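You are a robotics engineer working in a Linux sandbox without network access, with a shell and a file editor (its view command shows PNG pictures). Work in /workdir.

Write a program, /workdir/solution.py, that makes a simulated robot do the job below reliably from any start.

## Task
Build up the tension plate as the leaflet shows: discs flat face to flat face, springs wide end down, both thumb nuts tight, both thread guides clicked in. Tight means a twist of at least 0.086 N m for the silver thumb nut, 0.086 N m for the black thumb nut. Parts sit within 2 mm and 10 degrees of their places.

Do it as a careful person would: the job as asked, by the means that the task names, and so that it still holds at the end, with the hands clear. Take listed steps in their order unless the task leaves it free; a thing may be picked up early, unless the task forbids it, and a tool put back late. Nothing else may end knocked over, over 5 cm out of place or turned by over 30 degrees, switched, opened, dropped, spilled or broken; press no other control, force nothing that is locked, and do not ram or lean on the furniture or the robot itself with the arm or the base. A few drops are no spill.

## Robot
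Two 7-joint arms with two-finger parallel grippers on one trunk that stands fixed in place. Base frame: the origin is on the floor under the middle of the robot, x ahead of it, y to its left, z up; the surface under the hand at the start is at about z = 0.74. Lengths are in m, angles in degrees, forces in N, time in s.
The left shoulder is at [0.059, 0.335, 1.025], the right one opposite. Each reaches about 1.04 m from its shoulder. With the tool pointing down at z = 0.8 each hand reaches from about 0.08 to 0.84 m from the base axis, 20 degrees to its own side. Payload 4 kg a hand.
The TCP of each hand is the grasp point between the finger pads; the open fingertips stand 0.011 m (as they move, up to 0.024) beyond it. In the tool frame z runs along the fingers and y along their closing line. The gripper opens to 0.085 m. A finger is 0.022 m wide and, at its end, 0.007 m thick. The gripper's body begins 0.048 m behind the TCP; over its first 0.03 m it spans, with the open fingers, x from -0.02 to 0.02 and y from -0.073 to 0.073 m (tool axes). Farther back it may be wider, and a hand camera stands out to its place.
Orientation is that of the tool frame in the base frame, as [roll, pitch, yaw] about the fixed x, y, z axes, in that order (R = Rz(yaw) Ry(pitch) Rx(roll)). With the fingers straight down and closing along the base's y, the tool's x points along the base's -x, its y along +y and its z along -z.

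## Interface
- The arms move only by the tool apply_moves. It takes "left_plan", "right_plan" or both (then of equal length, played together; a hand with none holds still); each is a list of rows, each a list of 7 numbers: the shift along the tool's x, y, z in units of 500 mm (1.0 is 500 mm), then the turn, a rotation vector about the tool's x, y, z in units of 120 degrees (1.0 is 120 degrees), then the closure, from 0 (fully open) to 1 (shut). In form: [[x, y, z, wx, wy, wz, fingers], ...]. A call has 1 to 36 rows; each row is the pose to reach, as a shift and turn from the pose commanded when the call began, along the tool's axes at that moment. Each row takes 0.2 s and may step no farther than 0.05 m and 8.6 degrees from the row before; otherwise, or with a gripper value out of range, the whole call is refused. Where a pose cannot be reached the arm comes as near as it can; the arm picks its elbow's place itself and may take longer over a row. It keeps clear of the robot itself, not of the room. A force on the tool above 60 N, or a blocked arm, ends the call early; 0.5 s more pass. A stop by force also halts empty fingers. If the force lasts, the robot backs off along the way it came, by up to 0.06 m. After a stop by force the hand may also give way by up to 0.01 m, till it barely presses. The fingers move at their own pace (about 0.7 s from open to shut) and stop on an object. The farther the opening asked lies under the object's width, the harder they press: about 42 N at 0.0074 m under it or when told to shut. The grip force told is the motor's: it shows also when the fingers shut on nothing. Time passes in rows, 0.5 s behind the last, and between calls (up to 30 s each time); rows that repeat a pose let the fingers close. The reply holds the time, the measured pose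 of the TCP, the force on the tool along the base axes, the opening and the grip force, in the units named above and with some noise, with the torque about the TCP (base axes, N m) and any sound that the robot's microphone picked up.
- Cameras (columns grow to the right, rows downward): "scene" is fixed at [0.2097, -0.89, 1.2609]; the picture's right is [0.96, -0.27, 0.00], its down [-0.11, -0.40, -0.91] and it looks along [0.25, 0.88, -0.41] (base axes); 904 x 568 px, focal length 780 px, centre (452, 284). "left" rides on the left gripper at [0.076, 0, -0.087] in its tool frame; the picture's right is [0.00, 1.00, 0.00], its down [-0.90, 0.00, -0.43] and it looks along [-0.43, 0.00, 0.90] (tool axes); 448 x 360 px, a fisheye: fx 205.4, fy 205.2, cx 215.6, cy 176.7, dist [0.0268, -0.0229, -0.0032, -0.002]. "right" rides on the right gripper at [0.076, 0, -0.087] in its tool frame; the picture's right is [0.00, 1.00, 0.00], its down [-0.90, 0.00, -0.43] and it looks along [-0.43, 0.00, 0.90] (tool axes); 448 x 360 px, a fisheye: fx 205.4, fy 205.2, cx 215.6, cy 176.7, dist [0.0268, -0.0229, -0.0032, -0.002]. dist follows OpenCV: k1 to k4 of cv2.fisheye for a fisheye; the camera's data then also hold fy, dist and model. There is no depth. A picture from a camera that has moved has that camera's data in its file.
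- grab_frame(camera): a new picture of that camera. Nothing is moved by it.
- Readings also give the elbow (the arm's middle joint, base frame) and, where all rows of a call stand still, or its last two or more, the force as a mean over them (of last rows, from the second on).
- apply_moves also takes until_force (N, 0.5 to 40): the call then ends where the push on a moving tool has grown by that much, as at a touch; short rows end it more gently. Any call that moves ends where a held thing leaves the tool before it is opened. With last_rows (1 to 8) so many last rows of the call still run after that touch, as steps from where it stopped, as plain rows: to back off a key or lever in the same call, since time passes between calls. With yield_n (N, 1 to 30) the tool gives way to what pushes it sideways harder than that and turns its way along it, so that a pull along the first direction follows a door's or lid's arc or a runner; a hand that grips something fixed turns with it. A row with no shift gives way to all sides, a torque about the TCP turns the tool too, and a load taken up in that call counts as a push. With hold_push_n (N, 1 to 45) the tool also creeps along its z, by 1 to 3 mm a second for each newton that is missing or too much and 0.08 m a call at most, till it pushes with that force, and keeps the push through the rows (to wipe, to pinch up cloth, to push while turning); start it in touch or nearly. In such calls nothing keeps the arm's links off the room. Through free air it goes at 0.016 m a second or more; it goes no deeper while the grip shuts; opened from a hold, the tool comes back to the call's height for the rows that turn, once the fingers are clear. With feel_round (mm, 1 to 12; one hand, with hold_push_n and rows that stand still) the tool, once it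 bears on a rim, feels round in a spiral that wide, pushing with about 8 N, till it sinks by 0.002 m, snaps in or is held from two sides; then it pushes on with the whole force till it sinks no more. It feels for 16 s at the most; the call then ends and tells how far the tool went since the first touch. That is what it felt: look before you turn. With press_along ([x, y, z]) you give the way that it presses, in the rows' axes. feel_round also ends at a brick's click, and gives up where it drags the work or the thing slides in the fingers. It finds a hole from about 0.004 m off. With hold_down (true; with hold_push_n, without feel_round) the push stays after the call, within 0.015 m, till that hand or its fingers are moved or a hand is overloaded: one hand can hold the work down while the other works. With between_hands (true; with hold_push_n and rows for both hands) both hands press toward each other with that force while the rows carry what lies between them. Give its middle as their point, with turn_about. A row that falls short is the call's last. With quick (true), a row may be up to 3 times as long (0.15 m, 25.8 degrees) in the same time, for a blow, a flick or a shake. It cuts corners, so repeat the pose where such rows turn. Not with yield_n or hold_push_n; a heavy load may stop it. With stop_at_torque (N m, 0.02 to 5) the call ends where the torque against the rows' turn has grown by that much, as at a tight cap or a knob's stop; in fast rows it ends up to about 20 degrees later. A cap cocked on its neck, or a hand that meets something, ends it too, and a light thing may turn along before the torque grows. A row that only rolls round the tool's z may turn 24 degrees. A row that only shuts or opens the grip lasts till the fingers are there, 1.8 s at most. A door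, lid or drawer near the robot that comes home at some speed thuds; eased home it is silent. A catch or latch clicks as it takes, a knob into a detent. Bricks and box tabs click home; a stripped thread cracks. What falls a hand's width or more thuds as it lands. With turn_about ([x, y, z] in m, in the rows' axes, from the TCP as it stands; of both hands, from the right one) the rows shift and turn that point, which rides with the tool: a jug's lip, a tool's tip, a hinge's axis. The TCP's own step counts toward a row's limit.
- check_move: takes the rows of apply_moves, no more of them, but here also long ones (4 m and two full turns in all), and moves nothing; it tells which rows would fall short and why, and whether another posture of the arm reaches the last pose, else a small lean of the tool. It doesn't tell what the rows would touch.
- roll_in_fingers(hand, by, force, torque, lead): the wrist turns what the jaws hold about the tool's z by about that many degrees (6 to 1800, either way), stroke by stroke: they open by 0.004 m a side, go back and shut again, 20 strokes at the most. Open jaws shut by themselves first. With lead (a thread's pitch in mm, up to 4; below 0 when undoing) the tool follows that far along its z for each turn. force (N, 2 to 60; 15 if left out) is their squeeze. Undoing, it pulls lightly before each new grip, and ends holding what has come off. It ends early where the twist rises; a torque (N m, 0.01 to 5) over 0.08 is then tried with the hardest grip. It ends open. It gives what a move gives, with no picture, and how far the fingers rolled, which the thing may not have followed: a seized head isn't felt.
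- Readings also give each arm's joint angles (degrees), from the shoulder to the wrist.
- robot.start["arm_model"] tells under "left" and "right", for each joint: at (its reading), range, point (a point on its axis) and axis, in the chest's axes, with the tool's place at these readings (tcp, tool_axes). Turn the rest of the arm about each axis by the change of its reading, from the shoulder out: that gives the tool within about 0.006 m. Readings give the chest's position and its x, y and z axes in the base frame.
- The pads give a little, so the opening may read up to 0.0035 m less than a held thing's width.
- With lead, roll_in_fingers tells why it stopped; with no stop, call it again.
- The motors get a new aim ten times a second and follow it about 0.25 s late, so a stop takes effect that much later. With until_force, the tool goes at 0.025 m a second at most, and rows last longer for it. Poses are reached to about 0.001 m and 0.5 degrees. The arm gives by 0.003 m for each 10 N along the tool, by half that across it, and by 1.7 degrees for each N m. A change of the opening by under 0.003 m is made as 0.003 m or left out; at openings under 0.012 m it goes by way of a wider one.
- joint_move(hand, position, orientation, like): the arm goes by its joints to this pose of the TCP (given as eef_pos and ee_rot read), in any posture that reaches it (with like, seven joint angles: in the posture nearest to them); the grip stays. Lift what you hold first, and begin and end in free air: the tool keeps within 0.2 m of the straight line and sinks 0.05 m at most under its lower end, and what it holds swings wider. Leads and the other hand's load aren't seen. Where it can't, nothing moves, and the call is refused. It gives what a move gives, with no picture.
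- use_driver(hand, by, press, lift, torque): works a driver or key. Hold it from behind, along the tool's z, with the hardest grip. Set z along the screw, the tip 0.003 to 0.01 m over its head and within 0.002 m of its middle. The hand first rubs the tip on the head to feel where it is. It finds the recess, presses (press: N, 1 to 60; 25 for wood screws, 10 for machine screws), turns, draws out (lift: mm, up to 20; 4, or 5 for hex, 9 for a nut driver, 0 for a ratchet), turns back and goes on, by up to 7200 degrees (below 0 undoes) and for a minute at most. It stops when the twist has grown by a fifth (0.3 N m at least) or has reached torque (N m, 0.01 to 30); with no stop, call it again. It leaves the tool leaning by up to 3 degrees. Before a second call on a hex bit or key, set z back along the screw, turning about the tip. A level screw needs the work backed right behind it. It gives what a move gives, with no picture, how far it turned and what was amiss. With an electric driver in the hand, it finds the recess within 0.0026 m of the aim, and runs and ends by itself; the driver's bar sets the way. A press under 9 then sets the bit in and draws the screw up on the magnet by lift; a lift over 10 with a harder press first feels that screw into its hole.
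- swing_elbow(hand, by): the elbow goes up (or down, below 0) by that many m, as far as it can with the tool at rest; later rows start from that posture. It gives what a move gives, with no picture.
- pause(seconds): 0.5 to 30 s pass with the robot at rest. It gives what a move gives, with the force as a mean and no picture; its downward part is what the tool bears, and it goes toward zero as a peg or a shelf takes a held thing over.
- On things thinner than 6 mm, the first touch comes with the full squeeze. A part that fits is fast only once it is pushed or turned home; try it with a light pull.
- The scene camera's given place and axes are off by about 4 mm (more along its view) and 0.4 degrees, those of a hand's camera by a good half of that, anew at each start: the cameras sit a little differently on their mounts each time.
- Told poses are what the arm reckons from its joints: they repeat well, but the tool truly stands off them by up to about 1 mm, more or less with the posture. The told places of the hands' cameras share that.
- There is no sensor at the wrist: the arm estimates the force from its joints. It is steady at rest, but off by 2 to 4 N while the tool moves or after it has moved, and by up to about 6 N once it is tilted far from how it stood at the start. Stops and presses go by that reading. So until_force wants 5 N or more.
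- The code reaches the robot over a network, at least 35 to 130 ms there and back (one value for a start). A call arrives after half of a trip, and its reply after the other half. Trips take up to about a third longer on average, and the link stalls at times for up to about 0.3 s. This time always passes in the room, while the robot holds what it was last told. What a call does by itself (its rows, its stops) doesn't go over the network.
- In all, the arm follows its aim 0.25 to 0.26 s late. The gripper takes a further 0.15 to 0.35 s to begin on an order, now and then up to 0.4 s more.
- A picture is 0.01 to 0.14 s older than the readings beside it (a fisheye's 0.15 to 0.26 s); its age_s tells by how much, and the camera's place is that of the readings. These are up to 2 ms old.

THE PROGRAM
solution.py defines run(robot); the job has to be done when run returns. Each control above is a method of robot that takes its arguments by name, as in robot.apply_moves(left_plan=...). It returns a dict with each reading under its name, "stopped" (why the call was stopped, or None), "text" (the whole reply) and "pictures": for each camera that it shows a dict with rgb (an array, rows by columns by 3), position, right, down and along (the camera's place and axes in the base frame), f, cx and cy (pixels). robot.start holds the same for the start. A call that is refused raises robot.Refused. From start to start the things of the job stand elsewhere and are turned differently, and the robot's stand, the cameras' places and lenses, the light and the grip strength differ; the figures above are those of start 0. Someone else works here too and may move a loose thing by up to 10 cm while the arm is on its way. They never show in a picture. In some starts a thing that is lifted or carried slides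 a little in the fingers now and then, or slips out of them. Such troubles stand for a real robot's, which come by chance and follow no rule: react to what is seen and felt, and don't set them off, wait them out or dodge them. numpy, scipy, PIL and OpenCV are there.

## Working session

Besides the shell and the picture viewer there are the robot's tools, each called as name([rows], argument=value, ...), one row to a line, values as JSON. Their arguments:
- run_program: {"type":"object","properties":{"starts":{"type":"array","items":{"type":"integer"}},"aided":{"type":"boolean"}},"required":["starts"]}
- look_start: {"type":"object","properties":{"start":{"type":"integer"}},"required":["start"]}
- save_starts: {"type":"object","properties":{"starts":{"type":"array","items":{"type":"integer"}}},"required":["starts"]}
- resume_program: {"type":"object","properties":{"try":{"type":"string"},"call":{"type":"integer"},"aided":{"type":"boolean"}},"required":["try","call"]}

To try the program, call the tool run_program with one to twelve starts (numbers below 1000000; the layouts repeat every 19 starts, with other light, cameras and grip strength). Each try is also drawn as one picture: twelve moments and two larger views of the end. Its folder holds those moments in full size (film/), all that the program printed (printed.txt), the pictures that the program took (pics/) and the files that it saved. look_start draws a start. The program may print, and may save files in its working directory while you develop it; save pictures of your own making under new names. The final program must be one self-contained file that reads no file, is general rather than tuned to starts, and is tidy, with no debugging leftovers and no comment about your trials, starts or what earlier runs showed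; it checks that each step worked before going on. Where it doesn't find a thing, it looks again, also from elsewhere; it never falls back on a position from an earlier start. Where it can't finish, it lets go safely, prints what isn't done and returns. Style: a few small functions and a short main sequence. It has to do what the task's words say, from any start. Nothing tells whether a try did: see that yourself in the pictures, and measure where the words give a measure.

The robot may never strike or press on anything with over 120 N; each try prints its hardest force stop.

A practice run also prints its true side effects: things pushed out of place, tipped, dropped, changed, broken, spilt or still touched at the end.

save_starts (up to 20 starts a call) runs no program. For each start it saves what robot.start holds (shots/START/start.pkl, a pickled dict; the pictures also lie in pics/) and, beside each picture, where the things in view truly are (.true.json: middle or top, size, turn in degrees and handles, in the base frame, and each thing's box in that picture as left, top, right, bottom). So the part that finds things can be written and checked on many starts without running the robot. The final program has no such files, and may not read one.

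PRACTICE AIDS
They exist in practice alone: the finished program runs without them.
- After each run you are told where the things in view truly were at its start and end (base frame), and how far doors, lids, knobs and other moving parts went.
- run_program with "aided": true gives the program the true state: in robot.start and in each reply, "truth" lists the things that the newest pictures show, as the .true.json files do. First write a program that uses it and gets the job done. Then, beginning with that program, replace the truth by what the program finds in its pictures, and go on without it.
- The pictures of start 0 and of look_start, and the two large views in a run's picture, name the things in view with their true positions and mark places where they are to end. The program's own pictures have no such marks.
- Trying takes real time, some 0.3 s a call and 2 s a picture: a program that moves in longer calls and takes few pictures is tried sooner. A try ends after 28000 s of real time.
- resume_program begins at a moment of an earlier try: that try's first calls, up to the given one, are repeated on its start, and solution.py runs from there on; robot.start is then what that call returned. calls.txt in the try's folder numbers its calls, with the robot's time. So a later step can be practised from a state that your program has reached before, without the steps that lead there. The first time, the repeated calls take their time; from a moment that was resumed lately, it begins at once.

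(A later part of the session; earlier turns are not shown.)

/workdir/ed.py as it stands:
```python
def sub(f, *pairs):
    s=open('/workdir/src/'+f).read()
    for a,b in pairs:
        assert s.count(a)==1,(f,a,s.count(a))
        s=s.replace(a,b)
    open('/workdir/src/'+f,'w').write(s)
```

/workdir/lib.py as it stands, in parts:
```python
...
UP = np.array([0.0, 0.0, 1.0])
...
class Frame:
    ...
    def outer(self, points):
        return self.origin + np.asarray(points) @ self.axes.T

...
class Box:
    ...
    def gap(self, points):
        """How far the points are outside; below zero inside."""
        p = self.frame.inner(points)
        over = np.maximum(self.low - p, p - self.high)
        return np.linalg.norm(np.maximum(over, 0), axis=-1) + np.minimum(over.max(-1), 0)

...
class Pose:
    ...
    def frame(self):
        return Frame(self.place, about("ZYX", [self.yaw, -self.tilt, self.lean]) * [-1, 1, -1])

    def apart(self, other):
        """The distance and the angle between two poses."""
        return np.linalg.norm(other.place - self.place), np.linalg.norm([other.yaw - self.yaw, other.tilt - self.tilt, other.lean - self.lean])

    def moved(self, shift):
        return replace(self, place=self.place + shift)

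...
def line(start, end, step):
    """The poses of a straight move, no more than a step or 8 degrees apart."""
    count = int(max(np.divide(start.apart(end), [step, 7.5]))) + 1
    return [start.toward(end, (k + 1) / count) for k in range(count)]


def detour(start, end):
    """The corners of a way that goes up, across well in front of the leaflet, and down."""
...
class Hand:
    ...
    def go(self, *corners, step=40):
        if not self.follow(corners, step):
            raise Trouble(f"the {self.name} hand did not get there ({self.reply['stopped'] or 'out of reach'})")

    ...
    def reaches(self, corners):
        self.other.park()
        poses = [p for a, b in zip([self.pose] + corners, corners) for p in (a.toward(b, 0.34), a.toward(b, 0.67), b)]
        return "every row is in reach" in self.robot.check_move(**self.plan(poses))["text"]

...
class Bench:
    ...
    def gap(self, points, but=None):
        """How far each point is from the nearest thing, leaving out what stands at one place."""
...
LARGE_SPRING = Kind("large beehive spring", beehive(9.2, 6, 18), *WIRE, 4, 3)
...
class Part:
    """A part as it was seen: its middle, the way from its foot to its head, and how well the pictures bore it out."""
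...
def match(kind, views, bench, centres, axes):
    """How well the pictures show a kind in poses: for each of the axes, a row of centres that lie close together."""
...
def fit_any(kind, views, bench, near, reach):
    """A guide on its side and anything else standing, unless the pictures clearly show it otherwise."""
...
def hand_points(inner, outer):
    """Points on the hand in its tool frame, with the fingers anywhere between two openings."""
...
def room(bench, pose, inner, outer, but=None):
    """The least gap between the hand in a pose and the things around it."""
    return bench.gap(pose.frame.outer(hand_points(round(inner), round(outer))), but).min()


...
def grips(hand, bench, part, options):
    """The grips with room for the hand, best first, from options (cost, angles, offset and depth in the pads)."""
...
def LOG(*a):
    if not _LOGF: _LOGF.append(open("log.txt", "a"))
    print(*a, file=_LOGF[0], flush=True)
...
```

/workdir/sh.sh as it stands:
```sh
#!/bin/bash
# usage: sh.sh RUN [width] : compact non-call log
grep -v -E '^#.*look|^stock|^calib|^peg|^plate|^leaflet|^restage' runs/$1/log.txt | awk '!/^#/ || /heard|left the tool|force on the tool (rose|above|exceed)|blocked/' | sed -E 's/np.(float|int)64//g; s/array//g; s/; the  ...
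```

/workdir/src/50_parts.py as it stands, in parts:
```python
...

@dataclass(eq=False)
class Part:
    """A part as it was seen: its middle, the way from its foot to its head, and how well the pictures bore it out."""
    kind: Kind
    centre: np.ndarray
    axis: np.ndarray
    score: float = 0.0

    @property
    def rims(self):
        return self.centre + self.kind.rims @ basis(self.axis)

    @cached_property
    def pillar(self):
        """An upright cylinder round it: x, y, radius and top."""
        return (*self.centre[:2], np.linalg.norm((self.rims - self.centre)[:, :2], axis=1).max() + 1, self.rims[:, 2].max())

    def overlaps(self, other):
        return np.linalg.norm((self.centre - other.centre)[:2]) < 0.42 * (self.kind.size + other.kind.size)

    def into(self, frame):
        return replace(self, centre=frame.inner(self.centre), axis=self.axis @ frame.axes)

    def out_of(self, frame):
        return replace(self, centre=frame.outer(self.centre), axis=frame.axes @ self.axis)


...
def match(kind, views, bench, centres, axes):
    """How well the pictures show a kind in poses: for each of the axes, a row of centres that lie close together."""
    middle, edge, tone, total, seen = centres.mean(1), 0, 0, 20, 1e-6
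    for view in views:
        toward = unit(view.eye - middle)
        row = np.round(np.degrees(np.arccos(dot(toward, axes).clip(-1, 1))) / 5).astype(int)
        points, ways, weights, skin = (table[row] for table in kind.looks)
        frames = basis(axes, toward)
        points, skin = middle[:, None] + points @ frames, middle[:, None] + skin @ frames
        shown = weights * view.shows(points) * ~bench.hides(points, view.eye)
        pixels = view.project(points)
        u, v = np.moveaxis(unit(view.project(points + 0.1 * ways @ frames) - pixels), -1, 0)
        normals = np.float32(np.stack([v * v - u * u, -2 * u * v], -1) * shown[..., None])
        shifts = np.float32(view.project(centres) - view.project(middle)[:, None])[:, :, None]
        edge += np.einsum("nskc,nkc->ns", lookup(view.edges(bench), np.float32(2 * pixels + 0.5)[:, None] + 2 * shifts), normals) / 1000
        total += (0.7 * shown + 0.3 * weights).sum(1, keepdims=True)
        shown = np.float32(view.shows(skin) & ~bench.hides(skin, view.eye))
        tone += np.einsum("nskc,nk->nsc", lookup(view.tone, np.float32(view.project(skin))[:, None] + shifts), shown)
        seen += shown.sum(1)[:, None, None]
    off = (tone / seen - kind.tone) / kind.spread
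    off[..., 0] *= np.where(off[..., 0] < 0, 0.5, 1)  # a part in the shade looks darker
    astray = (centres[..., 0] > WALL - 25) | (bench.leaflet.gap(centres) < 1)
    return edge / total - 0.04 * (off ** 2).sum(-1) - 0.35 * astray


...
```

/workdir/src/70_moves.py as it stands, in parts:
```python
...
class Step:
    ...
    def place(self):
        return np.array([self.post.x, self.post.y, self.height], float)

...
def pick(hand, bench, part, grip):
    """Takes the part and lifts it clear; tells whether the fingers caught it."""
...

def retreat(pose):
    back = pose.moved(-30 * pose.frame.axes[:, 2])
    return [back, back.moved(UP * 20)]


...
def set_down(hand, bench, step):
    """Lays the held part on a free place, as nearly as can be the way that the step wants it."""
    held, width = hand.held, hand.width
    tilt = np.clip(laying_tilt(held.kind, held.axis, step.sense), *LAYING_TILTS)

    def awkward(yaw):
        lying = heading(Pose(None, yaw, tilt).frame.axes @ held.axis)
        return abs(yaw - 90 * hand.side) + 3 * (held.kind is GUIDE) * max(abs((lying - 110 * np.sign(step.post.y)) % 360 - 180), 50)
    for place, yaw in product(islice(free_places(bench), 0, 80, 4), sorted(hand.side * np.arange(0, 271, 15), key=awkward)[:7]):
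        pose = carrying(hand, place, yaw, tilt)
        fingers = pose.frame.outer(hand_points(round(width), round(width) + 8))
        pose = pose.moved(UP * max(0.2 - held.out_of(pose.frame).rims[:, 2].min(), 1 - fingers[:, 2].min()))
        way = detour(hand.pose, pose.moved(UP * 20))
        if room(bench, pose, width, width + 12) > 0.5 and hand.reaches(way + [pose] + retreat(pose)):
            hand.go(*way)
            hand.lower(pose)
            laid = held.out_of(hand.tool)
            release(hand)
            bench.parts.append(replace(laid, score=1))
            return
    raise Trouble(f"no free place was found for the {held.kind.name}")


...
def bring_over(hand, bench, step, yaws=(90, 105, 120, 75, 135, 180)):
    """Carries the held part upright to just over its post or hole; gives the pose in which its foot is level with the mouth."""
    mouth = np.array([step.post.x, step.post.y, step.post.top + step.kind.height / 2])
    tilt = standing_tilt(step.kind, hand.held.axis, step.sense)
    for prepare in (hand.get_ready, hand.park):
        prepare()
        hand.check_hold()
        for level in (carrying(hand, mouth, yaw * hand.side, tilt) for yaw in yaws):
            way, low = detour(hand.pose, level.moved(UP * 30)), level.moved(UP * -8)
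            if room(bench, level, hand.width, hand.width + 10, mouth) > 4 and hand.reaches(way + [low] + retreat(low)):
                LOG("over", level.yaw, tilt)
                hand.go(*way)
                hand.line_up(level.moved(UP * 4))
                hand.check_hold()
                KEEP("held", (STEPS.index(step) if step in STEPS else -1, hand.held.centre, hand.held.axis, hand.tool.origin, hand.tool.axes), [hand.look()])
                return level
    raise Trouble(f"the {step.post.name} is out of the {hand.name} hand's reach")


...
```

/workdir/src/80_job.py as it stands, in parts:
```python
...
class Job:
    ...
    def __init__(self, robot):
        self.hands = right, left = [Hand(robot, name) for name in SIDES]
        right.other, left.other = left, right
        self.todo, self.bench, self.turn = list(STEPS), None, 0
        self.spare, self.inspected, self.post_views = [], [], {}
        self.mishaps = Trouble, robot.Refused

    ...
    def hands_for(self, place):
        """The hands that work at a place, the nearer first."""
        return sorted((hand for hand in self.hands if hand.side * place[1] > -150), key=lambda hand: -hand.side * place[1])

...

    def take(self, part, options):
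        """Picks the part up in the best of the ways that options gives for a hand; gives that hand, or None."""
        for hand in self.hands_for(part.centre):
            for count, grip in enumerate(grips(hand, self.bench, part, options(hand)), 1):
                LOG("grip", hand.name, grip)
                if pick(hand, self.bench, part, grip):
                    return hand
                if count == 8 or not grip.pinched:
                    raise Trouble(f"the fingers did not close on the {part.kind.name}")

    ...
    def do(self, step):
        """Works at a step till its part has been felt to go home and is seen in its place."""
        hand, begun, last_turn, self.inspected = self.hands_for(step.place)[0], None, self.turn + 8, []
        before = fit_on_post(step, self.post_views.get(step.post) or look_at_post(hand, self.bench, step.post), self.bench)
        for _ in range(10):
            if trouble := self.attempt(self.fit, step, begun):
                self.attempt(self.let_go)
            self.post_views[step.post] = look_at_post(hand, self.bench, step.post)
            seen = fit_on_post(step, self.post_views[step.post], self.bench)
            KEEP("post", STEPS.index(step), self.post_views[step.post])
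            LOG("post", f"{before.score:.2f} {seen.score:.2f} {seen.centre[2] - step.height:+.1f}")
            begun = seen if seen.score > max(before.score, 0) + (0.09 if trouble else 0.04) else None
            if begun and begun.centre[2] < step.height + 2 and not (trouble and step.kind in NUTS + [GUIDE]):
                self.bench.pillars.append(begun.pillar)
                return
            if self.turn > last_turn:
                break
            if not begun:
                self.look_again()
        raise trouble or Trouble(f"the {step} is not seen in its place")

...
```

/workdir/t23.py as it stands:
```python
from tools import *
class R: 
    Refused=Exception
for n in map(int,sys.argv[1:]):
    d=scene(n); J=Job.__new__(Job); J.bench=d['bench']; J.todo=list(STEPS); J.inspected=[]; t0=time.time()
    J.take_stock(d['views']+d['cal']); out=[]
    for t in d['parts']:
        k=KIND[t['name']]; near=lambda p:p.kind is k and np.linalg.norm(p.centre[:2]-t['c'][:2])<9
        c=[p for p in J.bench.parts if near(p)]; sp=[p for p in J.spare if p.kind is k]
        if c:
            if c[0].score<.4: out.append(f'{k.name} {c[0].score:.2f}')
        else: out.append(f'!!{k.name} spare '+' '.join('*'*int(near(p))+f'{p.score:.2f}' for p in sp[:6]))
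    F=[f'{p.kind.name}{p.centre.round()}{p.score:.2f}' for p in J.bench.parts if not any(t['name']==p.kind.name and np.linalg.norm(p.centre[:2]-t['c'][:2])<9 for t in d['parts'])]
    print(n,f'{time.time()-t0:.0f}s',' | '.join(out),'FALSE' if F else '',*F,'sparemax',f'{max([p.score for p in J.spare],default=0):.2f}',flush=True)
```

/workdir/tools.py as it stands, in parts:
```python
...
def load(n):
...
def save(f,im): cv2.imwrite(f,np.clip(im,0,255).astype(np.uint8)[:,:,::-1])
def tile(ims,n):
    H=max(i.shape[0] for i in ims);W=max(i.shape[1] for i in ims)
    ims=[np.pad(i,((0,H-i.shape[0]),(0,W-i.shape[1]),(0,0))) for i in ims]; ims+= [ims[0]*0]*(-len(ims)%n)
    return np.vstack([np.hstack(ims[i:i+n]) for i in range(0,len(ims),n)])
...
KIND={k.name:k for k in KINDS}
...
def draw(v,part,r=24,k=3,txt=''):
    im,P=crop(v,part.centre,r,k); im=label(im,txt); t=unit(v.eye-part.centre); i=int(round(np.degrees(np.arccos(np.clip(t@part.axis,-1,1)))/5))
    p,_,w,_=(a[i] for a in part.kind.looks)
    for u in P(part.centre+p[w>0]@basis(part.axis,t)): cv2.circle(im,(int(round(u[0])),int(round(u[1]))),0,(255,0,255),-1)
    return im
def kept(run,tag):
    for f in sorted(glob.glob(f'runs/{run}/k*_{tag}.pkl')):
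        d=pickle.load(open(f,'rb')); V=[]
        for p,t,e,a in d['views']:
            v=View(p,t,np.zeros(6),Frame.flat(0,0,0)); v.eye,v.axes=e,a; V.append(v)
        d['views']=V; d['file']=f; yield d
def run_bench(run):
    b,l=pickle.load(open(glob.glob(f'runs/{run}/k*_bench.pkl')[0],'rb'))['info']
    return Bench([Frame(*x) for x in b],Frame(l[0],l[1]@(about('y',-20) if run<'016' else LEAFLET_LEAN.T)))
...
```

```bash
cd /workdir; grep -B7 -A1 -m1 'met something' runs/038_start68/log.txt | cut -c1-260; grep -B4 -A1 -m1 'met something' runs/036_start43/log.txt | cut -c1-260; for r in 038_start72 036_start53; do ./sh.sh $r 130 | sed -n '/= large beehive/,/^over/p' | head -18; done; cat tools.py | head -70
```

```text
inspect thread guide [-120.03   -0.83   13.  ] 0.41 ->  [-112.06   -2.39    6.5 ] [-0.89  0.46  0.  ] 0.47
#232 check_move {} every row is in reach
grip right Grip(pose=Pose(place=array([-125.01,    4.33,   27.51]), yaw=np.float64(-27.40740740740739), tilt=25, lean=0.0), width=np.float64(13.0), opening=np.float64(26.999199216586092), way=array([-0.38,  0.19,  0.91]), pinched=False)
#233 t=431.5 apply r n=13  [0.3451, -0.0398, 0.7896] [180.0, 24.8, 152.6] F [0.4, -0.1, -0.8] w 0.0272 0.0 j [81, 40, 25, 118, 22, 26, 71] 
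#234 t=432.6 apply r n=3  [0.3459, -0.0402, 0.7895] [179.9, 24.8, 152.6] F [0.0, 0.1, -0.4] w 0.0272 0.0 j [81, 40, 25, 118, 22, 26, 71] 
#235 t=434.8 apply r n=11 {'until_force': 9} [0.352, -0.0433, 0.7768] [179.9, 24.8, 152.6] F [-1.5, 0.2, 2.2] w 0.0272 0.1 j [80, 41, 25, 119, 22, 24, 71] stopped in row 8 (right hand): the force on the tool changed by as much as was asked; the commanded pose 
#236 t=436.3 apply r n=5  [0.345, -0.0407, 0.7891] [179.9, 25.3, 152.6] F [1.0, 1.6, -0.4] w 0.0272 0.0 j [82, 40, 25, 118, 23, 26, 70] 
TROUBLE the fingers met something beside the thread guide
#237 t=438.3 apply r n=7  [0.3457, -0.0405, 0.8798] [-179.8, 25.3, 152.8] F [1.5, 0.3, -1.3] w 0.0272 0.0 j [81, 27, 23, 114, 23, 42, 75] 
#588 t=1014.0 apply l n=7  [0.2467, 0.4316, 0.7914] [179.7, -10.1, -70.0] F [0.2, 1.7, -0.2] w 0.0288 0.1 j [-91, 64, -85, 144, 73, 57, 23] 
#589 t=1015.2 apply l n=3  [0.2467, 0.4316, 0.7914] [179.7, -10.1, -70.0] F [0.3, 1.7, -0.1] w 0.0288 0.0 j [-91, 64, -85, 144, 73, 57, 23] 
#590 t=1017.3 apply l n=11 {'until_force': 9} [0.2491, 0.4292, 0.7703] [179.7, -10.3, -70.0] F [0.7, 1.5, -1.0] w 0.0288 0.0 j [-89, 72, -86, 145, 79, 63, 17] left hand out of reach, approached as far as the arm can: row 8 (row 8: joint 4 at its end (1 is at t
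#591 t=1018.9 apply l n=5  [0.2461, 0.4322, 0.7908] [-179.8, -9.9, -70.0] F [1.9, 1.0, -1.3] w 0.0288 0.0 j [-91, 69, -90, 145, 74, 63, 20] 
TROUBLE the fingers met something beside the small beehive spring
#592 t=1020.9 apply l n=7  [0.2463, 0.4315, 0.8795] [179.8, -10.1, -70.0] F [0.4, 1.1, -1.2] w 0.0288 0.0 j [-98, 60, -107, 137, 52, 70, 31] 
===== large beehive spring at the main post
inspect large beehive spring [44.5 79.2 15.6] 0.3 -> [31.0 72.6 19.4] [0.6 -0.6 0.3] 0.2
inspect large beehive spring [35.6 -61.7 17.] 0.1 -> [36.3 -62.1 17.] [0. 0. 1.] 0.2
inspect large beehive spring [-38.0 78.7 17.1] 0.1 -> [-41.1 76.6 16.0] [0.9 -0.0 -0.1] 0.1
inspect large beehive spring [45.1 43.3 16.9] 0.1 -> [31.1 48.7 16.2] [-0.6 -0.7 -0.3] 0.1
inspect large beehive spring [38.3 77.4 16.9] 0.2 -> [35.8 77.2 16.5] [-0.4 0.9 -0.0] 0.2
inspect large beehive spring [4.3 102.7 8.0] 0.2 -> [4.6 103. 8.4] [-0.0 -1. -0.0] 0.2
inspect large beehive spring [35.2 -61.2 17.] 0.2 -> [36.2 -62.0 17.] [0. 0. 1.] 0.2
inspect large beehive spring [45.6 40.3 17.5] 0.2 -> [31.8 49.0 15.9] [-0.6 -0.6 -0.3] 0.1
grip right [40.2, -62.0, 37.8], yaw=0, tilt=0, lean=0 o32.3 False
width 16.8 18.4
#658 w 0.0 34.1 stopped in row 3 right hand: the held thing left the tool
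TROUBLE the right hand did not get there stopped in row 3 right hand: the held thing left the tool
post -0.2 -0.2 -0.5
inspect large beehive spring [55.2 -92.8 7.7] 0.5 -> [55.3 -92.8 7.8] [-0.1 -0.9 -0.2] 0.3
inspect large beehive spring [-38.3 -71.3 17.5] 0.3 -> [-39.9 -70.6 16.2] [0.9 -0.1 0.] 0.1
inspect large beehive spring [30.3 101.3 7.9] 0.2 -> [47.7 77.9 16.4] [-0.5 0.0 -0.8] 0.2
inspect large beehive spring [97.8 271.6 11.4] 0.2 -> [102.0 271.9 10.5] [0.5 -0.7 0.1] 0.2
===== large beehive spring at the main post
inspect large beehive spring [38.3 77.2 16.9] 0.2 -> [46.1 77.4 15.4] [0.2 0.9 -0.1] 0.2
inspect large beehive spring [44.8 40.2 16.9] 0.1 -> [36.7 35.9 16.4] [-0.9 0.0 -0.3] 0.1
inspect large beehive spring [34.6 -61.4 17.] 0.1 -> [36.0 -62.3 17.] [0. 0. 1.] 0.2
inspect large beehive spring [-34.3 83.0 16.2] 0.1 -> [-40.9 75.8 16.0] [0.9 0. -0.1] 0.1
inspect large beehive spring [40.5 76.8 18.6] 0.4 -> [30.6 72.8 19.3] [0.6 -0.7 0.3] 0.2
inspect large beehive spring [39.9 -72.8 18.4] 0.4 -> [35.9 -62.1 17.] [0. 0. 1.] 0.2
inspect large beehive spring [95.8 273.8 12.6] 0.2 -> [103.8 272.4 10.6] [0.5 -0.8 0.2] 0.2
inspect large beehive spring [184.9 278.1 12.7] 0.2 -> [183.5 277.5 7.8] [-0.0 0.9 -0.2] 0.1
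grip right [39.9, -62.1, 37.8], yaw=0, tilt=0, lean=0 o32.3 False
width 16.8 18.4
inspect large beehive spring [-100.1 0.4 9.4] 1.0 -> [-100.9 -0.2 9.] [0. 0. 1.] 0.7
grip right [-100.9, -0.2, 25.3], yaw=-90, tilt=0, lean=0.0 o32.3 False
width 18.8 18.4
over -90 -0.0
from lib import *
import lib,pickle,glob,sys,time
def load(n):
    f=sorted(glob.glob(f'runs/00[567]_start{n}/data.pkl'))[-1]; d=pickle.load(open(f,'rb'))
    for h in SIDES:
        o,yaw=d[h]['plate']; F=d[h]['plate']=Frame(o*1000,about('z',yaw)); m=d[h]['mount']=np.r_[d[h]['mount'][:3]*1000,np.degrees(d[h]['mount'][3:])]
        for k in('cal','survey'): d[h][k]=[View(p,t,m,F) for p,t,_ in d[h][k]]
    o=d['left']['plate'].origin; T=d['T']=Frame(np.array([round((o[0]+20)/50)*50-20,round(o[1]/50)*50,740.]),np.eye(3))
    seen=[]
    for t in d['truth']:
        t['c']=T.inner(np.array(t['centre'])*1000)
        if not any(u['name']==t['name'] and np.linalg.norm(u['c']-t['c'])<5 for u in seen): seen.append(t)
    d['truth']=seen; d['views']=d['right']['survey']+d['left']['survey']; d['cal']=d['right']['cal']+d['left']['cal']
    return d
def ortho(v,c,w,h,z,res):
    P=grid(np.arange(c[0]+h,c[0]-h,-res),np.arange(c[1]+w,c[1]-w,-res),[z]).reshape(len(np.arange(c[0]+h,c[0]-h,-res)),-1,3)
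    return v.sample(v.rgb,P),P
def mosaic(V,c=(-40,0),w=560,h=200,z=5,res=1.25):
    best=None
    for v in V:
        im,P=ortho(v,c,w,h,z,res); d=P-v.eye; s=-d[...,2]/(d**2).sum(-1)*v.shows(P)
        if best is None: best=s;out=im
        else: k=s>best; out[k]=im[k]; best=np.maximum(best,s)
    return out
def save(f,im): cv2.imwrite(f,np.clip(im,0,255).astype(np.uint8)[:,:,::-1])
def tile(ims,n):
    H=max(i.shape[0] for i in ims);W=max(i.shape[1] for i in ims)
    ims=[np.pad(i,((0,H-i.shape[0]),(0,W-i.shape[1]),(0,0))) for i in ims]; ims+= [ims[0]*0]*(-len(ims)%n)
    return np.vstack([np.hstack(ims[i:i+n]) for i in range(0,len(ims),n)])
def label(im,t):
    im=np.ascontiguousarray(np.clip(im,0,255).astype(np.uint8)); cv2.putText(im,str(t),(4,16),0,.5,(255,0,0),1); return im
def crop(v,P,r=30,k=5):
    u=v.project(np.array(P,float)); M=np.array([[1/k,0,u[0]-r],[0,1/k,u[1]-r]])
    return cv2.warpAffine(v.rgb,M,(int(2*r*k),int(2*r*k)),flags=cv2.INTER_CUBIC|cv2.WARP_INVERSE_MAP),lambda Q:((v.project(np.asarray(Q))-u+r)*k)
def zoom(v,box=(165,170,265,270),k=3):
    x0,y0,x1,y1=box; return cv2.resize(v.rgb[y0:y1,x0:x1],None,fx=k,fy=k,interpolation=cv2.INTER_CUBIC)
KINDS=[k for k in vars(lib).values() if isinstance(k,Kind)]
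KIND={k.name:k for k in KINDS}
def scene(n):
    d=load(n); f=f'cache/bench{n}.pkl'; lib.LOG=lambda *a:None
    try: b=pickle.load(open(f,'rb'))
    except Exception:
        b=[find_board(d[h]['survey'],s) for h,s in SIDES.items()],find_leaflet([d[h]['cal'][k] for h in SIDES for k in (1,2,3,5)]); pickle.dump(b,open(f,'wb'))
    d['bench']=Bench(*b); d['parts']=[t for t in d['truth'] if t['name'] in KIND]; return d
def nearest(V,p,bench,k=4):
    p=np.array(p,float); return sorted((v for v in V if v.shows(p) and not bench.hides(p,v.eye)),key=lambda v:np.linalg.norm(v.eye-p))[:k]
def draw(v,part,r=24,k=3,txt=''):
    im,P=crop(v,part.centre,r,k); im=label(im,txt); t=unit(v.eye-part.centre); i=int(round(np.degrees(np.arccos(np.clip(t@part.axis,-1,1)))/5))
    p,_,w,_=(a[i] for a in part.kind.looks)
    for u in P(part.centre+p[w>0]@basis(part.axis,t)): cv2.circle(im,(int(round(u[0])),int(round(u[1]))),0,(255,0,255),-1)
    return im
def kept(run,tag):
    for f in sorted(glob.glob(f'runs/{run}/k*_{tag}.pkl')):
        d=pickle.load(open(f,'rb')); V=[]
        for p,t,e,a in d['views']:
            v=View(p,t,np.zeros(6),Frame.flat(0,0,0)); v.eye,v.axes=e,a; V.append(v)
        d['views']=V; d['file']=f; yield d
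def run_bench(run):
    b,l=pickle.load(open(glob.glob(f'runs/{run}/k*_bench.pkl')[0],'rb'))['info']
    return Bench([Frame(*x) for x in b],Frame(l[0],l[1]@(about('y',-20) if run<'016' else LEAFLET_LEAN.T)))
def run_origin(run):
    import re
    x=[l for l in open(f'runs/{run}/log.txt') if l.startswith('calib left')][-1]; o=np.array(re.findall(r'\[([^\]]*)\]',x)[1].split(),float)
    return np.array([round((o[0]+20)/50)*50-20,round(o[1]/50)*50,740.])
```

```bash
cd /workdir; cat > t38.py <<'E'
from tools import *
lib.LOG=lambda *a:None
ims=[]
for run in ('038_start72','036_start53'):
    B=run_bench(run)
    for d in kept(run,'close'):
        n,g,c,a,s=d['info']
        if n=='large beehive spring' and (np.linalg.norm(c[:2]-[36,-62])<4 or np.linalg.norm(c[:2]-[31,72.6])<3):
            P=Part(LARGE_SPRING,c,a); row=[]
            for v in d['views']:
                row.append(draw(v,P,r=30,k=4,txt=f'{match(LARGE_SPRING,[v],B,c[None,None],a[None])[0,0]:.2f} {s:.2f}'))
            tone=LARGE_SPRING.spread; LARGE_SPRING.spread=(99,99,99); e=match(LARGE_SPRING,d['views'],B,c[None,None],a[None])[0,0]; LARGE_SPRING.spread=tone
            print(run,c,s,'edge only',e)
            ims+=row+[row[0]*0]*(4-len(row))
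save('/tmp/o.png',tile(ims[:16],4))
E
python3 t38.py
```

```text
038_start72 [31.07 72.65 19.4 ] 0.24466643505118005 edge only 0.28598457209212563
038_start72 [ 36.39 -62.18  17.  ] 0.2581488706842789 edge only 0.30747590511198986
038_start72 [ 36.22 -62.01  17.  ] 0.25350446044646835 edge only 0.3049977841316214
036_start53 [ 36.01 -62.34  17.  ] 0.20675084486051398 edge only 0.2590088916342241
036_start53 [30.67 72.84 19.38] 0.2410001595090697 edge only 0.2805821293788818
036_start53 [ 35.94 -62.17  17.  ] 0.2613995349310219 edge only 0.3069867169842881
```

View /tmp/o.png

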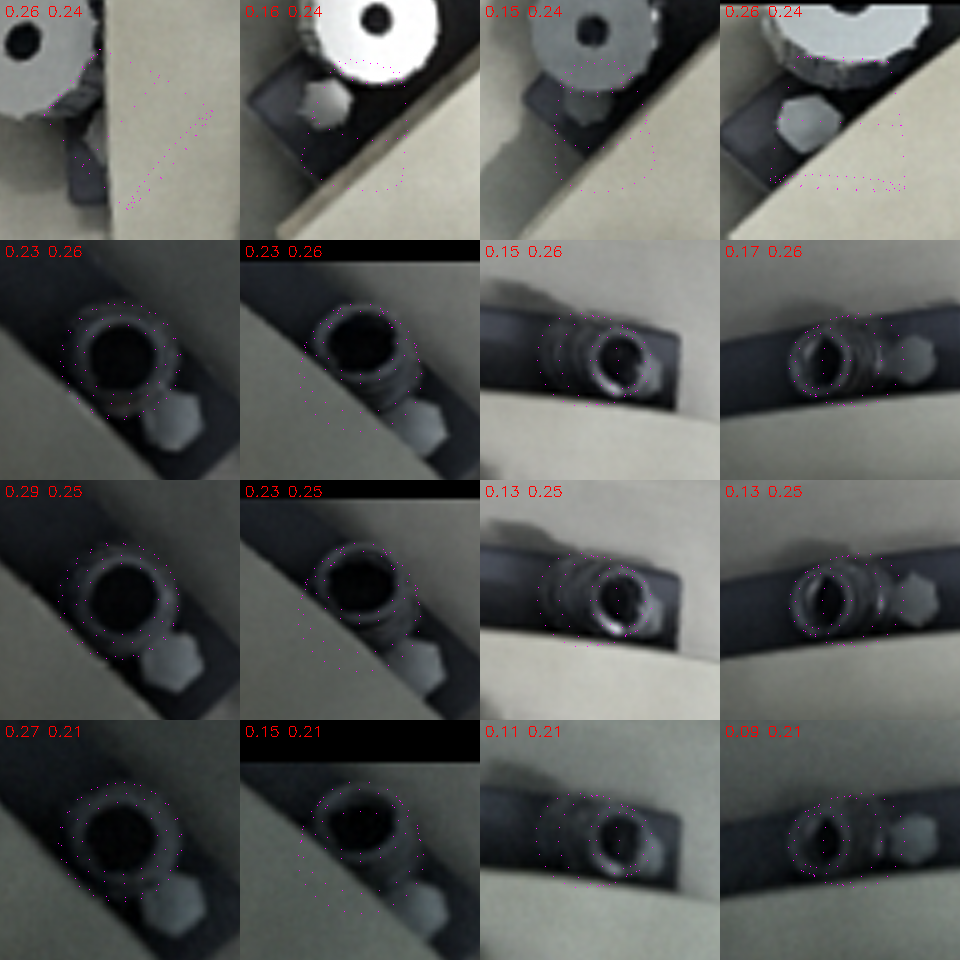

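```bash
cd /workdir; cat > t39.py <<'E'
from tools import *
import os
lib.LOG=lambda *a:None
mode=sys.argv[1]
if 'g' in mode:
    ef=lib.edge_field; c=float(sys.argv[2]); 
    lib.edge_field=lambda im: ef(np.float32(30*np.log(np.maximum(im,0)+c)))
out=[]
TR={}
for run in sorted(glob.glob('runs/03[68]_*')):
    run=run[5:]; n=int(run.split('start')[1])%19; B=run_bench(run)
    if n not in TR: TR[n]=[(t['name'],t['c']) for t in load(n)['truth']]
    k=0
    for d in kept(run,'close'):
        name,g,c,a,s=d['info']
        true=any(nm==name and np.linalg.norm(p[:2]-c[:2])<5 for nm,p in TR[n])
        other=any(nm!=name and np.linalg.norm(p[:2]-c[:2])<12 for nm,p in TR[n])
        if s>0.55 or (not true and (s>0.34 or other)): continue
        k+=1
        if k>14: break
        p=fit_any(KIND[name],d['views'],B,c*[1,1,1],6)
        out.append((run,name,true,c,s,p.centre,p.axis,p.score,min(B.top.gap(p.rims).min(),B.floors[1].gap(p.rims).min(),B.leaflet.gap(p.rims).min())))
pickle.dump(out,open(f'/tmp/ev_{"".join(sys.argv[1:])}.pkl','wb'))
E
time (python3 t39.py o & python3 t39.py g 25; wait); python3 - <<'E'
import pickle,numpy as np
np.set_printoptions(precision=1,suppress=True)
A,B=[pickle.load(open(f'/tmp/ev_{m}.pkl','rb')) for m in ('o','g25')]
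import collections
G=collections.defaultdict(list)
for a,b in zip(A,B): G[a[1],a[2]].append((a[7],b[7]))
for k,v in sorted(G.items()):
    v=np.array(v); print(k,len(v),'old',np.percentile(v[:,0],[0,25,50,75,100]).round(2).tolist(),'new',np.percentile(v[:,1],[0,25,50,75,100]).round(2).tolist())
for a,b in zip(A,B):
    if (a[2] and a[7]<.33) or (not a[2] and max(a[7],b[7])>.2): print(a[0],a[1][:14],a[2],a[5],f'{a[7]:.2f} {b[7]:.2f} pen {a[8]:.1f} {b[8]:.1f}')
E
```

```text
('black thumb nut', True) 3 old [0.48, 0.51, 0.53, 0.54, 0.54] new [-0.04, -0.03, -0.01, 0.29, 0.59]
('large beehive spring', False) 17 old [-0.41, 0.15, 0.2, 0.22, 0.33] new [-0.43, 0.11, 0.17, 0.2, 0.27]
('large beehive spring', True) 6 old [0.21, 0.25, 0.26, 0.27, 0.54] new [-0.06, -0.01, 0.01, 0.03, 0.04]
('silver thumb nut', False) 2 old [-0.01, 0.01, 0.03, 0.05, 0.07] new [-0.01, 0.01, 0.03, 0.04, 0.06]
('silver thumb nut', True) 8 old [0.3, 0.47, 0.52, 0.53, 0.54] new [-0.0, 0.0, 0.08, 0.18, 0.25]
('small beehive spring', True) 3 old [0.51, 0.52, 0.52, 0.53, 0.54] new [0.52, 0.53, 0.53, 0.54, 0.55]
('thread guide', False) 13 old [-0.04, -0.0, 0.1, 0.11, 0.32] new [-0.12, -0.02, -0.02, 0.09, 0.12]
('thread guide', True) 44 old [0.24, 0.43, 0.48, 0.51, 0.55] new [-0.04, -0.0, 0.01, 0.39, 0.51]
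036_start53 large beehive  False [46.1 77.3 15.4] 0.22 0.21 pen 9.7 9.7
036_start53 large beehive  True [ 36.  -62.3  17. ] 0.21 0.03 pen 2.0 9.3
036_start53 large beehive  False [32.1 72.8 16.3] 0.22 0.24 pen 2.4 -0.9
036_start53 large beehive  True [ 35.9 -62.2  17. ] 0.26 0.01 pen 1.9 0.0
036_start53 large beehive  False [104.  272.5  10.6] 0.21 0.19 pen -9.7 -9.7
038_start55 silver thumb n True [-58.5  72.5  10.3] 0.30 0.16 pen 24.3 27.4
038_start58 large beehive  True [ 119.7 -366.4    9. ] 0.28 -0.06 pen 141.0 141.0
038_start68 thread guide False [-97.7 -39.7   6.5] 0.32 0.04 pen 64.1 56.2
038_start72 large beehive  False [31.  72.7 19.6] 0.25 0.24 pen -0.5 -0.6
038_start72 large beehive  True [ 36.3 -62.2  17. ] 0.25 0.04 pen 2.3 0.0
038_start72 large beehive  False [35.7 77.2 16.6] 0.21 0.20 pen 4.2 4.3
038_start72 large beehive  False [  4.7 103.    8.5] 0.24 0.20 pen 10.8 10.8
038_start72 large beehive  True [ 36.3 -62.1  17. ] 0.25 0.02 pen 2.3 7.2
038_start72 large beehive  False [ 55.4 -92.9   7.9] 0.33 0.05 pen 6.5 9.6
038_start72 large beehive  False [104.4 273.4  10.6] 0.27 0.27 pen -7.6 -9.3
038_start75 thread guide True [-82.2 -30.6   6.5] 0.24 0.06 pen 43.2 43.3/workdir/t39.py:7: RuntimeWarning: invalid value encountered in log
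  lib.edge_field=lambda im: ef(np.float32(30*np.log(np.maximum(im,0)+c)))
numpy/_core/fromnumeric.py:3860: RuntimeWarning: Mean of empty slice.
  return _methods._mean(a, axis=axis, dtype=dtype,
numpy/_core/_methods.py:144: RuntimeWarning: invalid value encountered in divide
  ret = ret.dtype.type(ret / rcount)
/workdir/lib.py:160: RuntimeWarning: invalid value encountered in cast
  self.kept_edges = np.int16(1000 * (edges - dot(edges, known).clip(0)[..., None] * known))
/workdir/t39.py:7: RuntimeWarning: divide by zero encountered in log
  lib.edge_field=lambda im: ef(np.float32(30*np.log(np.maximum(im,0)+c)))
/workdir/lib.py:115: RuntimeWarning: invalid value encountered in subtract
  return np.dstack([xx - yy, 2 * xy]) / (strength * (np.sqrt(blur(xx + yy, 3)) + 2 * noise))[..., None]

real	2m9.439s
user	3m50.152s
sys	0m10.153s
```

```bash
cd /workdir; sed -i 's/c=float(sys.argv\[2\])/C0=float(sys.argv[2])/; s/np.maximum(im,0)+c/np.maximum(im,0)+C0/' t39.py; (python3 t39.py g 60 & python3 t39.py g 15; wait); cat > t40.py <<'E'
import pickle,numpy as np,sys
np.set_printoptions(precision=1,suppress=True)
S=[pickle.load(open(f'/tmp/ev_{m}.pkl','rb')) for m in sys.argv[1:]]
import collections
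G=collections.defaultdict(list)
for r in zip(*S): G[r[0][1],r[0][2]].append([a[7] for a in r])
for k,v in sorted(G.items()):
    v=np.array(v); print(k,len(v),*[np.percentile(c,[0,25,50,100]).round(2).tolist() for c in v.T])
for r in zip(*S):
    a=r[0]
    if (a[2] and a[7]<.33) or (not a[2] and max(b[7] for b in r)>.2): print(a[0],a[1][:14],a[2],a[5],*[f'{b[7]:.2f}' for b in r])
E
python3 t40.py o g60 g15; cat > t41.py <<'E'
from tools import *
lib.LOG=lambda *a:None
ims=[]
for run,xy in (('038_start58',(119.7,-366.4)),('038_start75',(-82.2,-30.6)),('038_start55',(-58.5,72.5)),('038_start72',(55.4,-92.9))):
    B=run_bench(run)
    for d in kept(run,'close'):
        n,g,c,a,s=d['info']
        if np.linalg.norm(c[:2]-xy)<3 and s<.34:
            P=Part(KIND[n],c,a); row=[draw(v,P,r=30,k=4,txt=f'{match(P.kind,[v],B,c[None,None],a[None])[0,0]:.2f} {s:.2f}') for v in d['views']]
            ims+=row+[row[0]*0]*(4-len(row)); break
save('/tmp/o.png',tile(ims[:16],4))
E
python3 t41.py
```

```text
('black thumb nut', True) 3 [0.48, 0.51, 0.53, 0.54] [0.53, 0.54, 0.56, 0.58] [0.53, 0.54, 0.55, 0.59]
('large beehive spring', False) 17 [-0.41, 0.15, 0.2, 0.33] [-0.42, 0.15, 0.19, 0.34] [-0.42, 0.15, 0.19, 0.33]
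('large beehive spring', True) 6 [0.21, 0.25, 0.26, 0.54] [0.22, 0.27, 0.28, 0.53] [0.22, 0.25, 0.26, 0.51]
('silver thumb nut', False) 2 [-0.01, 0.01, 0.03, 0.07] [-0.02, -0.0, 0.02, 0.07] [-0.03, -0.0, 0.02, 0.06]
('silver thumb nut', True) 8 [0.3, 0.47, 0.52, 0.54] [0.28, 0.44, 0.5, 0.52] [0.26, 0.41, 0.46, 0.49]
('small beehive spring', True) 3 [0.51, 0.52, 0.52, 0.54] [0.52, 0.53, 0.54, 0.54] [0.52, 0.52, 0.53, 0.54]
('thread guide', False) 13 [-0.04, -0.0, 0.1, 0.32] [-0.04, -0.01, 0.09, 0.3] [-0.04, -0.01, 0.09, 0.28]
('thread guide', True) 44 [0.24, 0.43, 0.48, 0.55] [0.24, 0.42, 0.46, 0.54] [0.22, 0.4, 0.44, 0.52]
036_start53 large beehive  False [46.1 77.3 15.4] 0.22 0.22 0.20
036_start53 large beehive  True [ 36.  -62.3  17. ] 0.21 0.22 0.22
036_start53 large beehive  False [32.1 72.8 16.3] 0.22 0.25 0.24
036_start53 large beehive  True [ 35.9 -62.2  17. ] 0.26 0.28 0.27
036_start53 large beehive  False [104.  272.5  10.6] 0.21 0.20 0.19
038_start55 silver thumb n True [-58.5  72.5  10.3] 0.30 0.28 0.26
038_start58 large beehive  True [ 119.7 -366.4    9. ] 0.28 0.29 0.29
038_start68 thread guide False [-97.7 -39.7   6.5] 0.32 0.30 0.28
038_start72 large beehive  False [31.  72.7 19.6] 0.25 0.24 0.24
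038_start72 large beehive  True [ 36.3 -62.2  17. ] 0.25 0.27 0.25
038_start72 large beehive  False [35.7 77.2 16.6] 0.21 0.21 0.20
038_start72 large beehive  False [  4.7 103.    8.5] 0.24 0.23 0.21
038_start72 large beehive  True [ 36.3 -62.1  17. ] 0.25 0.26 0.26
038_start72 large beehive  False [ 55.4 -92.9   7.9] 0.33 0.34 0.33
038_start72 large beehive  False [104.4 273.4  10.6] 0.27 0.28 0.27
038_start75 thread guide True [-82.2 -30.6   6.5] 0.24 0.24 0.22
```

View /tmp/o.png

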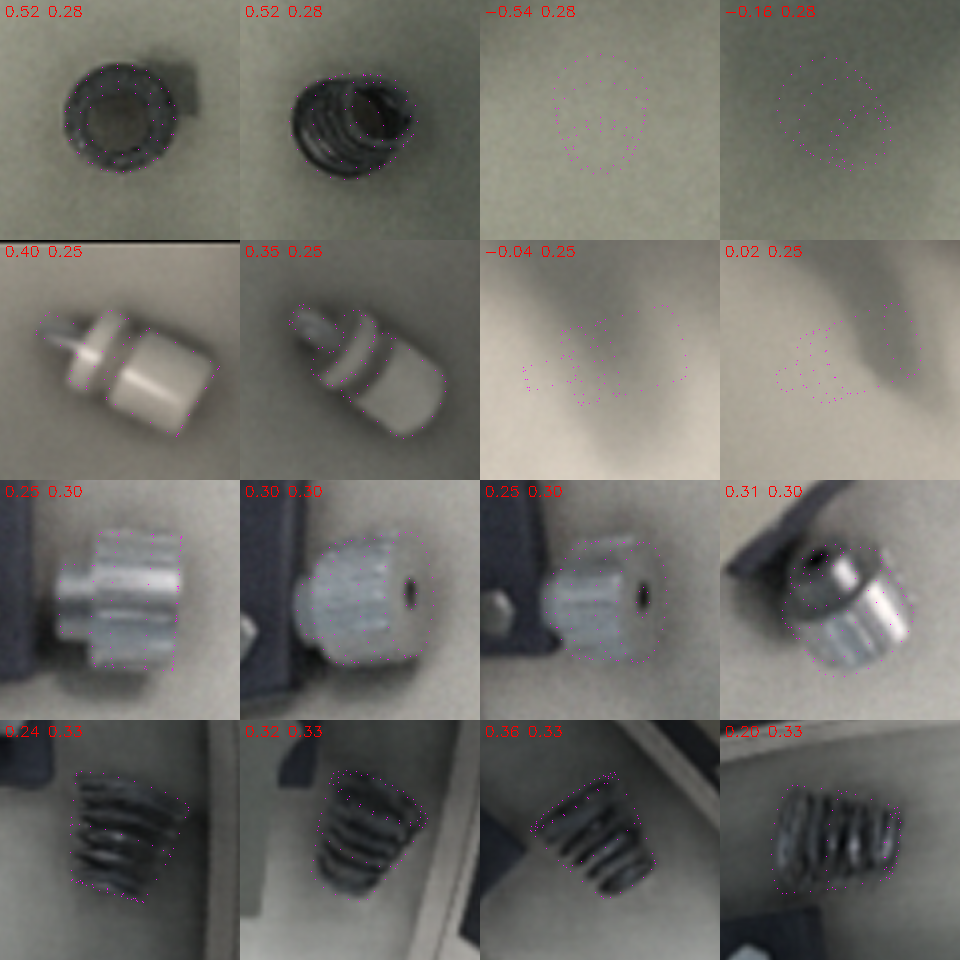

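```bash
cd /workdir; python3 - <<'E'
from ed import sub
sub('50_parts.py',('''    def overlaps(self, other):
        return np.linalg.norm((self.centre - other.centre)[:2]) < 0.42 * (self.kind.size + other.kind.size)
''','''    @property
    def spine(self):
        """Its middle and the middles of its ends, as seen from above."""
        return (self.centre + np.outer([-0.5, 0, 0.5], self.axis) * (self.kind.size - self.kind.width))[:, :2]

    def overlaps(self, other):
        return np.linalg.norm(self.spine[:, None] - other.spine, axis=2).min() < 0.42 * (self.kind.width + other.kind.width)
'''),("(bench.leaflet.gap(centres) < 1)","(bench.leaflet.gap(centres) < 0.3 * min(kind.width, kind.height))"))
sub('70_moves.py',('''def retreat(pose):
''','''def carrying_ways(hand, bench, end):
    """Ways to a pose with the held part, as lists of corners: low ones where there is room, then one above everything."""
    def at(pose, height):
        return pose.moved(UP * (height - pose.place[2]))

    def clear(pose):
        points = pose.frame.outer(np.vstack([hand_points(round(hand.width), round(hand.width)), hand.held.rims]))
        return points[:, 2].min() > TALLEST_PART and bench.gap(points).min() > 9
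    front = replace(end, place=np.minimum(end.place, [-70, np.inf, np.inf]))
    for height in (75, 105):
        last = max(height, end.place[2])
        corners = [at(hand.pose, height), at(front, height), at(front, last), at(end, last)]
        if all(clear(pose) for a, b in zip(corners, corners[1:]) for pose in line(a, b, 12)):
            yield corners + [end]
    yield detour(hand.pose, end)


def carry(hand, bench, end, onward):
    """Takes the held part to a pose by the lowest way from which the hand can go onward; tells whether there was one."""
    way = next((way for way in carrying_ways(hand, bench, end) if hand.reaches(way + onward)), None)
    if way:
        LOG("carry", way[1].place[2])
        hand.go(*way)
    return bool(way)


def retreat(pose):
'''),('''        way = detour(hand.pose, pose.moved(UP * 20))
        if room(bench, pose, width, width + 12) > 0.5 and hand.reaches(way + [pose] + retreat(pose)):
            hand.go(*way)
''','''        if room(bench, pose, width, width + 12) > 0.5 and carry(hand, bench, pose.moved(UP * 20), [pose] + retreat(pose)):
'''),('''            way, low = detour(hand.pose, level.moved(UP * 30)), level.moved(UP * -8)
            if room(bench, level, hand.width, hand.width + 10, mouth) > 4 and hand.reaches(way + [low] + retreat(low)):
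                LOG("over", level.yaw, tilt)
                hand.go(*way)
''','''            above, low = level.moved(UP * 18), level.moved(UP * -8)
            if room(bench, level, hand.width, hand.width + 10, mouth) > 4 and carry(hand, bench, above, [low] + retreat(low)):
                LOG("over", level.yaw, tilt)
'''),('''@dataclass(eq=False)
class Step:''','''TALLEST_PART = 38


@dataclass(eq=False)
class Step:'''))
sub('80_job.py',('''            for count, grip in enumerate(grips(hand, self.bench, part, options(hand)), 1):
                LOG("grip", hand.name, grip)
                if pick(hand, self.bench, part, grip):
                    return hand
''','''            for count, grip in enumerate(filter(self.is_untried, grips(hand, self.bench, part, options(hand))), 1):
                LOG("grip", hand.name, grip)
                self.failed.append(grip.pose)
                if pick(hand, self.bench, part, grip):
                    self.failed.pop()
                    return hand
'''),('''    def take(self, part, options):
''','''    def is_untried(self, grip):
        return not any(np.less(grip.pose.apart(pose), [6, 12]).all() for pose in self.failed)

    def take(self, part, options):
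'''),("self.spare, self.inspected, self.post_views = [], [], {}","self.spare, self.inspected, self.failed, self.post_views = [], [], [], {}"),
("        hand, begun, last_turn, self.inspected = self.hands_for(step.place)[0], None, self.turn + 8, []\n","        hand, begun, last_turn = self.hands_for(step.place)[0], None, self.turn + 8\n        self.inspected, self.failed = [], []\n"))
E
./build.sh; cat > t42.py <<'E'
from tools import *
for run in ('036_start49','038_start68','019_start30'):
    B=run_bench(run)
    for d in kept(run,'close'):
        n,g,c,a,s=d['info']
        if n=='thread guide' and abs(c[0]-81)<3: print(run,c,B.leaflet.gap(c))
E
python3 t42.py; (python3 t23.py 0 1 2 3 4 5 6 7 8 9 > /tmp/a.txt & python3 t23.py 10 11 12 13 14 15 16 17 18 > /tmp/b.txt; wait); cat /tmp/a.txt /tmp/b.txt
```

```text
036_start49 [81.68 -1.36  6.4 ] 12.830879950678034
036_start49 [80.85  2.42  6.15] 13.61298682867259
038_start68 [81.68 -0.68  6.37] 12.250176644071416
019_start30 [81.75 -0.88  6.4 ] 12.419647046814731
0 16s thread guide 0.32 | thread guide 0.35  sparemax 0.17
1 14s   sparemax 0.35
2 17s thread guide 0.36  sparemax 0.35
3 19s thread guide 0.31  sparemax 0.25
4 26s   sparemax 0.37
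5 23s thread guide 0.34 | black thumb nut 0.36 | thread guide 0.31  sparemax 0.40
6 18s   sparemax 0.36
7 16s   sparemax 0.32
8 15s thread guide 0.34  sparemax 0.21
9 18s   sparemax 0.36
10 15s thread guide 0.24  sparemax 0.27
11 14s thread guide 0.38  sparemax 0.25
12 15s thread guide 0.40  sparemax 0.40
13 20s thread guide 0.32 | thread guide 0.29  sparemax 0.40
14 17s   sparemax 0.42
15 19s !!large beehive spring spare *0.20 0.17 0.16 FALSE large beehive spring[45. 79. 16.]0.32 sparemax 0.31
16 14s   sparemax 0.33
17 25s silver thumb nut 0.37 | thread guide 0.32  sparemax 0.28
18 23s !!black thumb nut spare *0.16  sparemax 0.32
```

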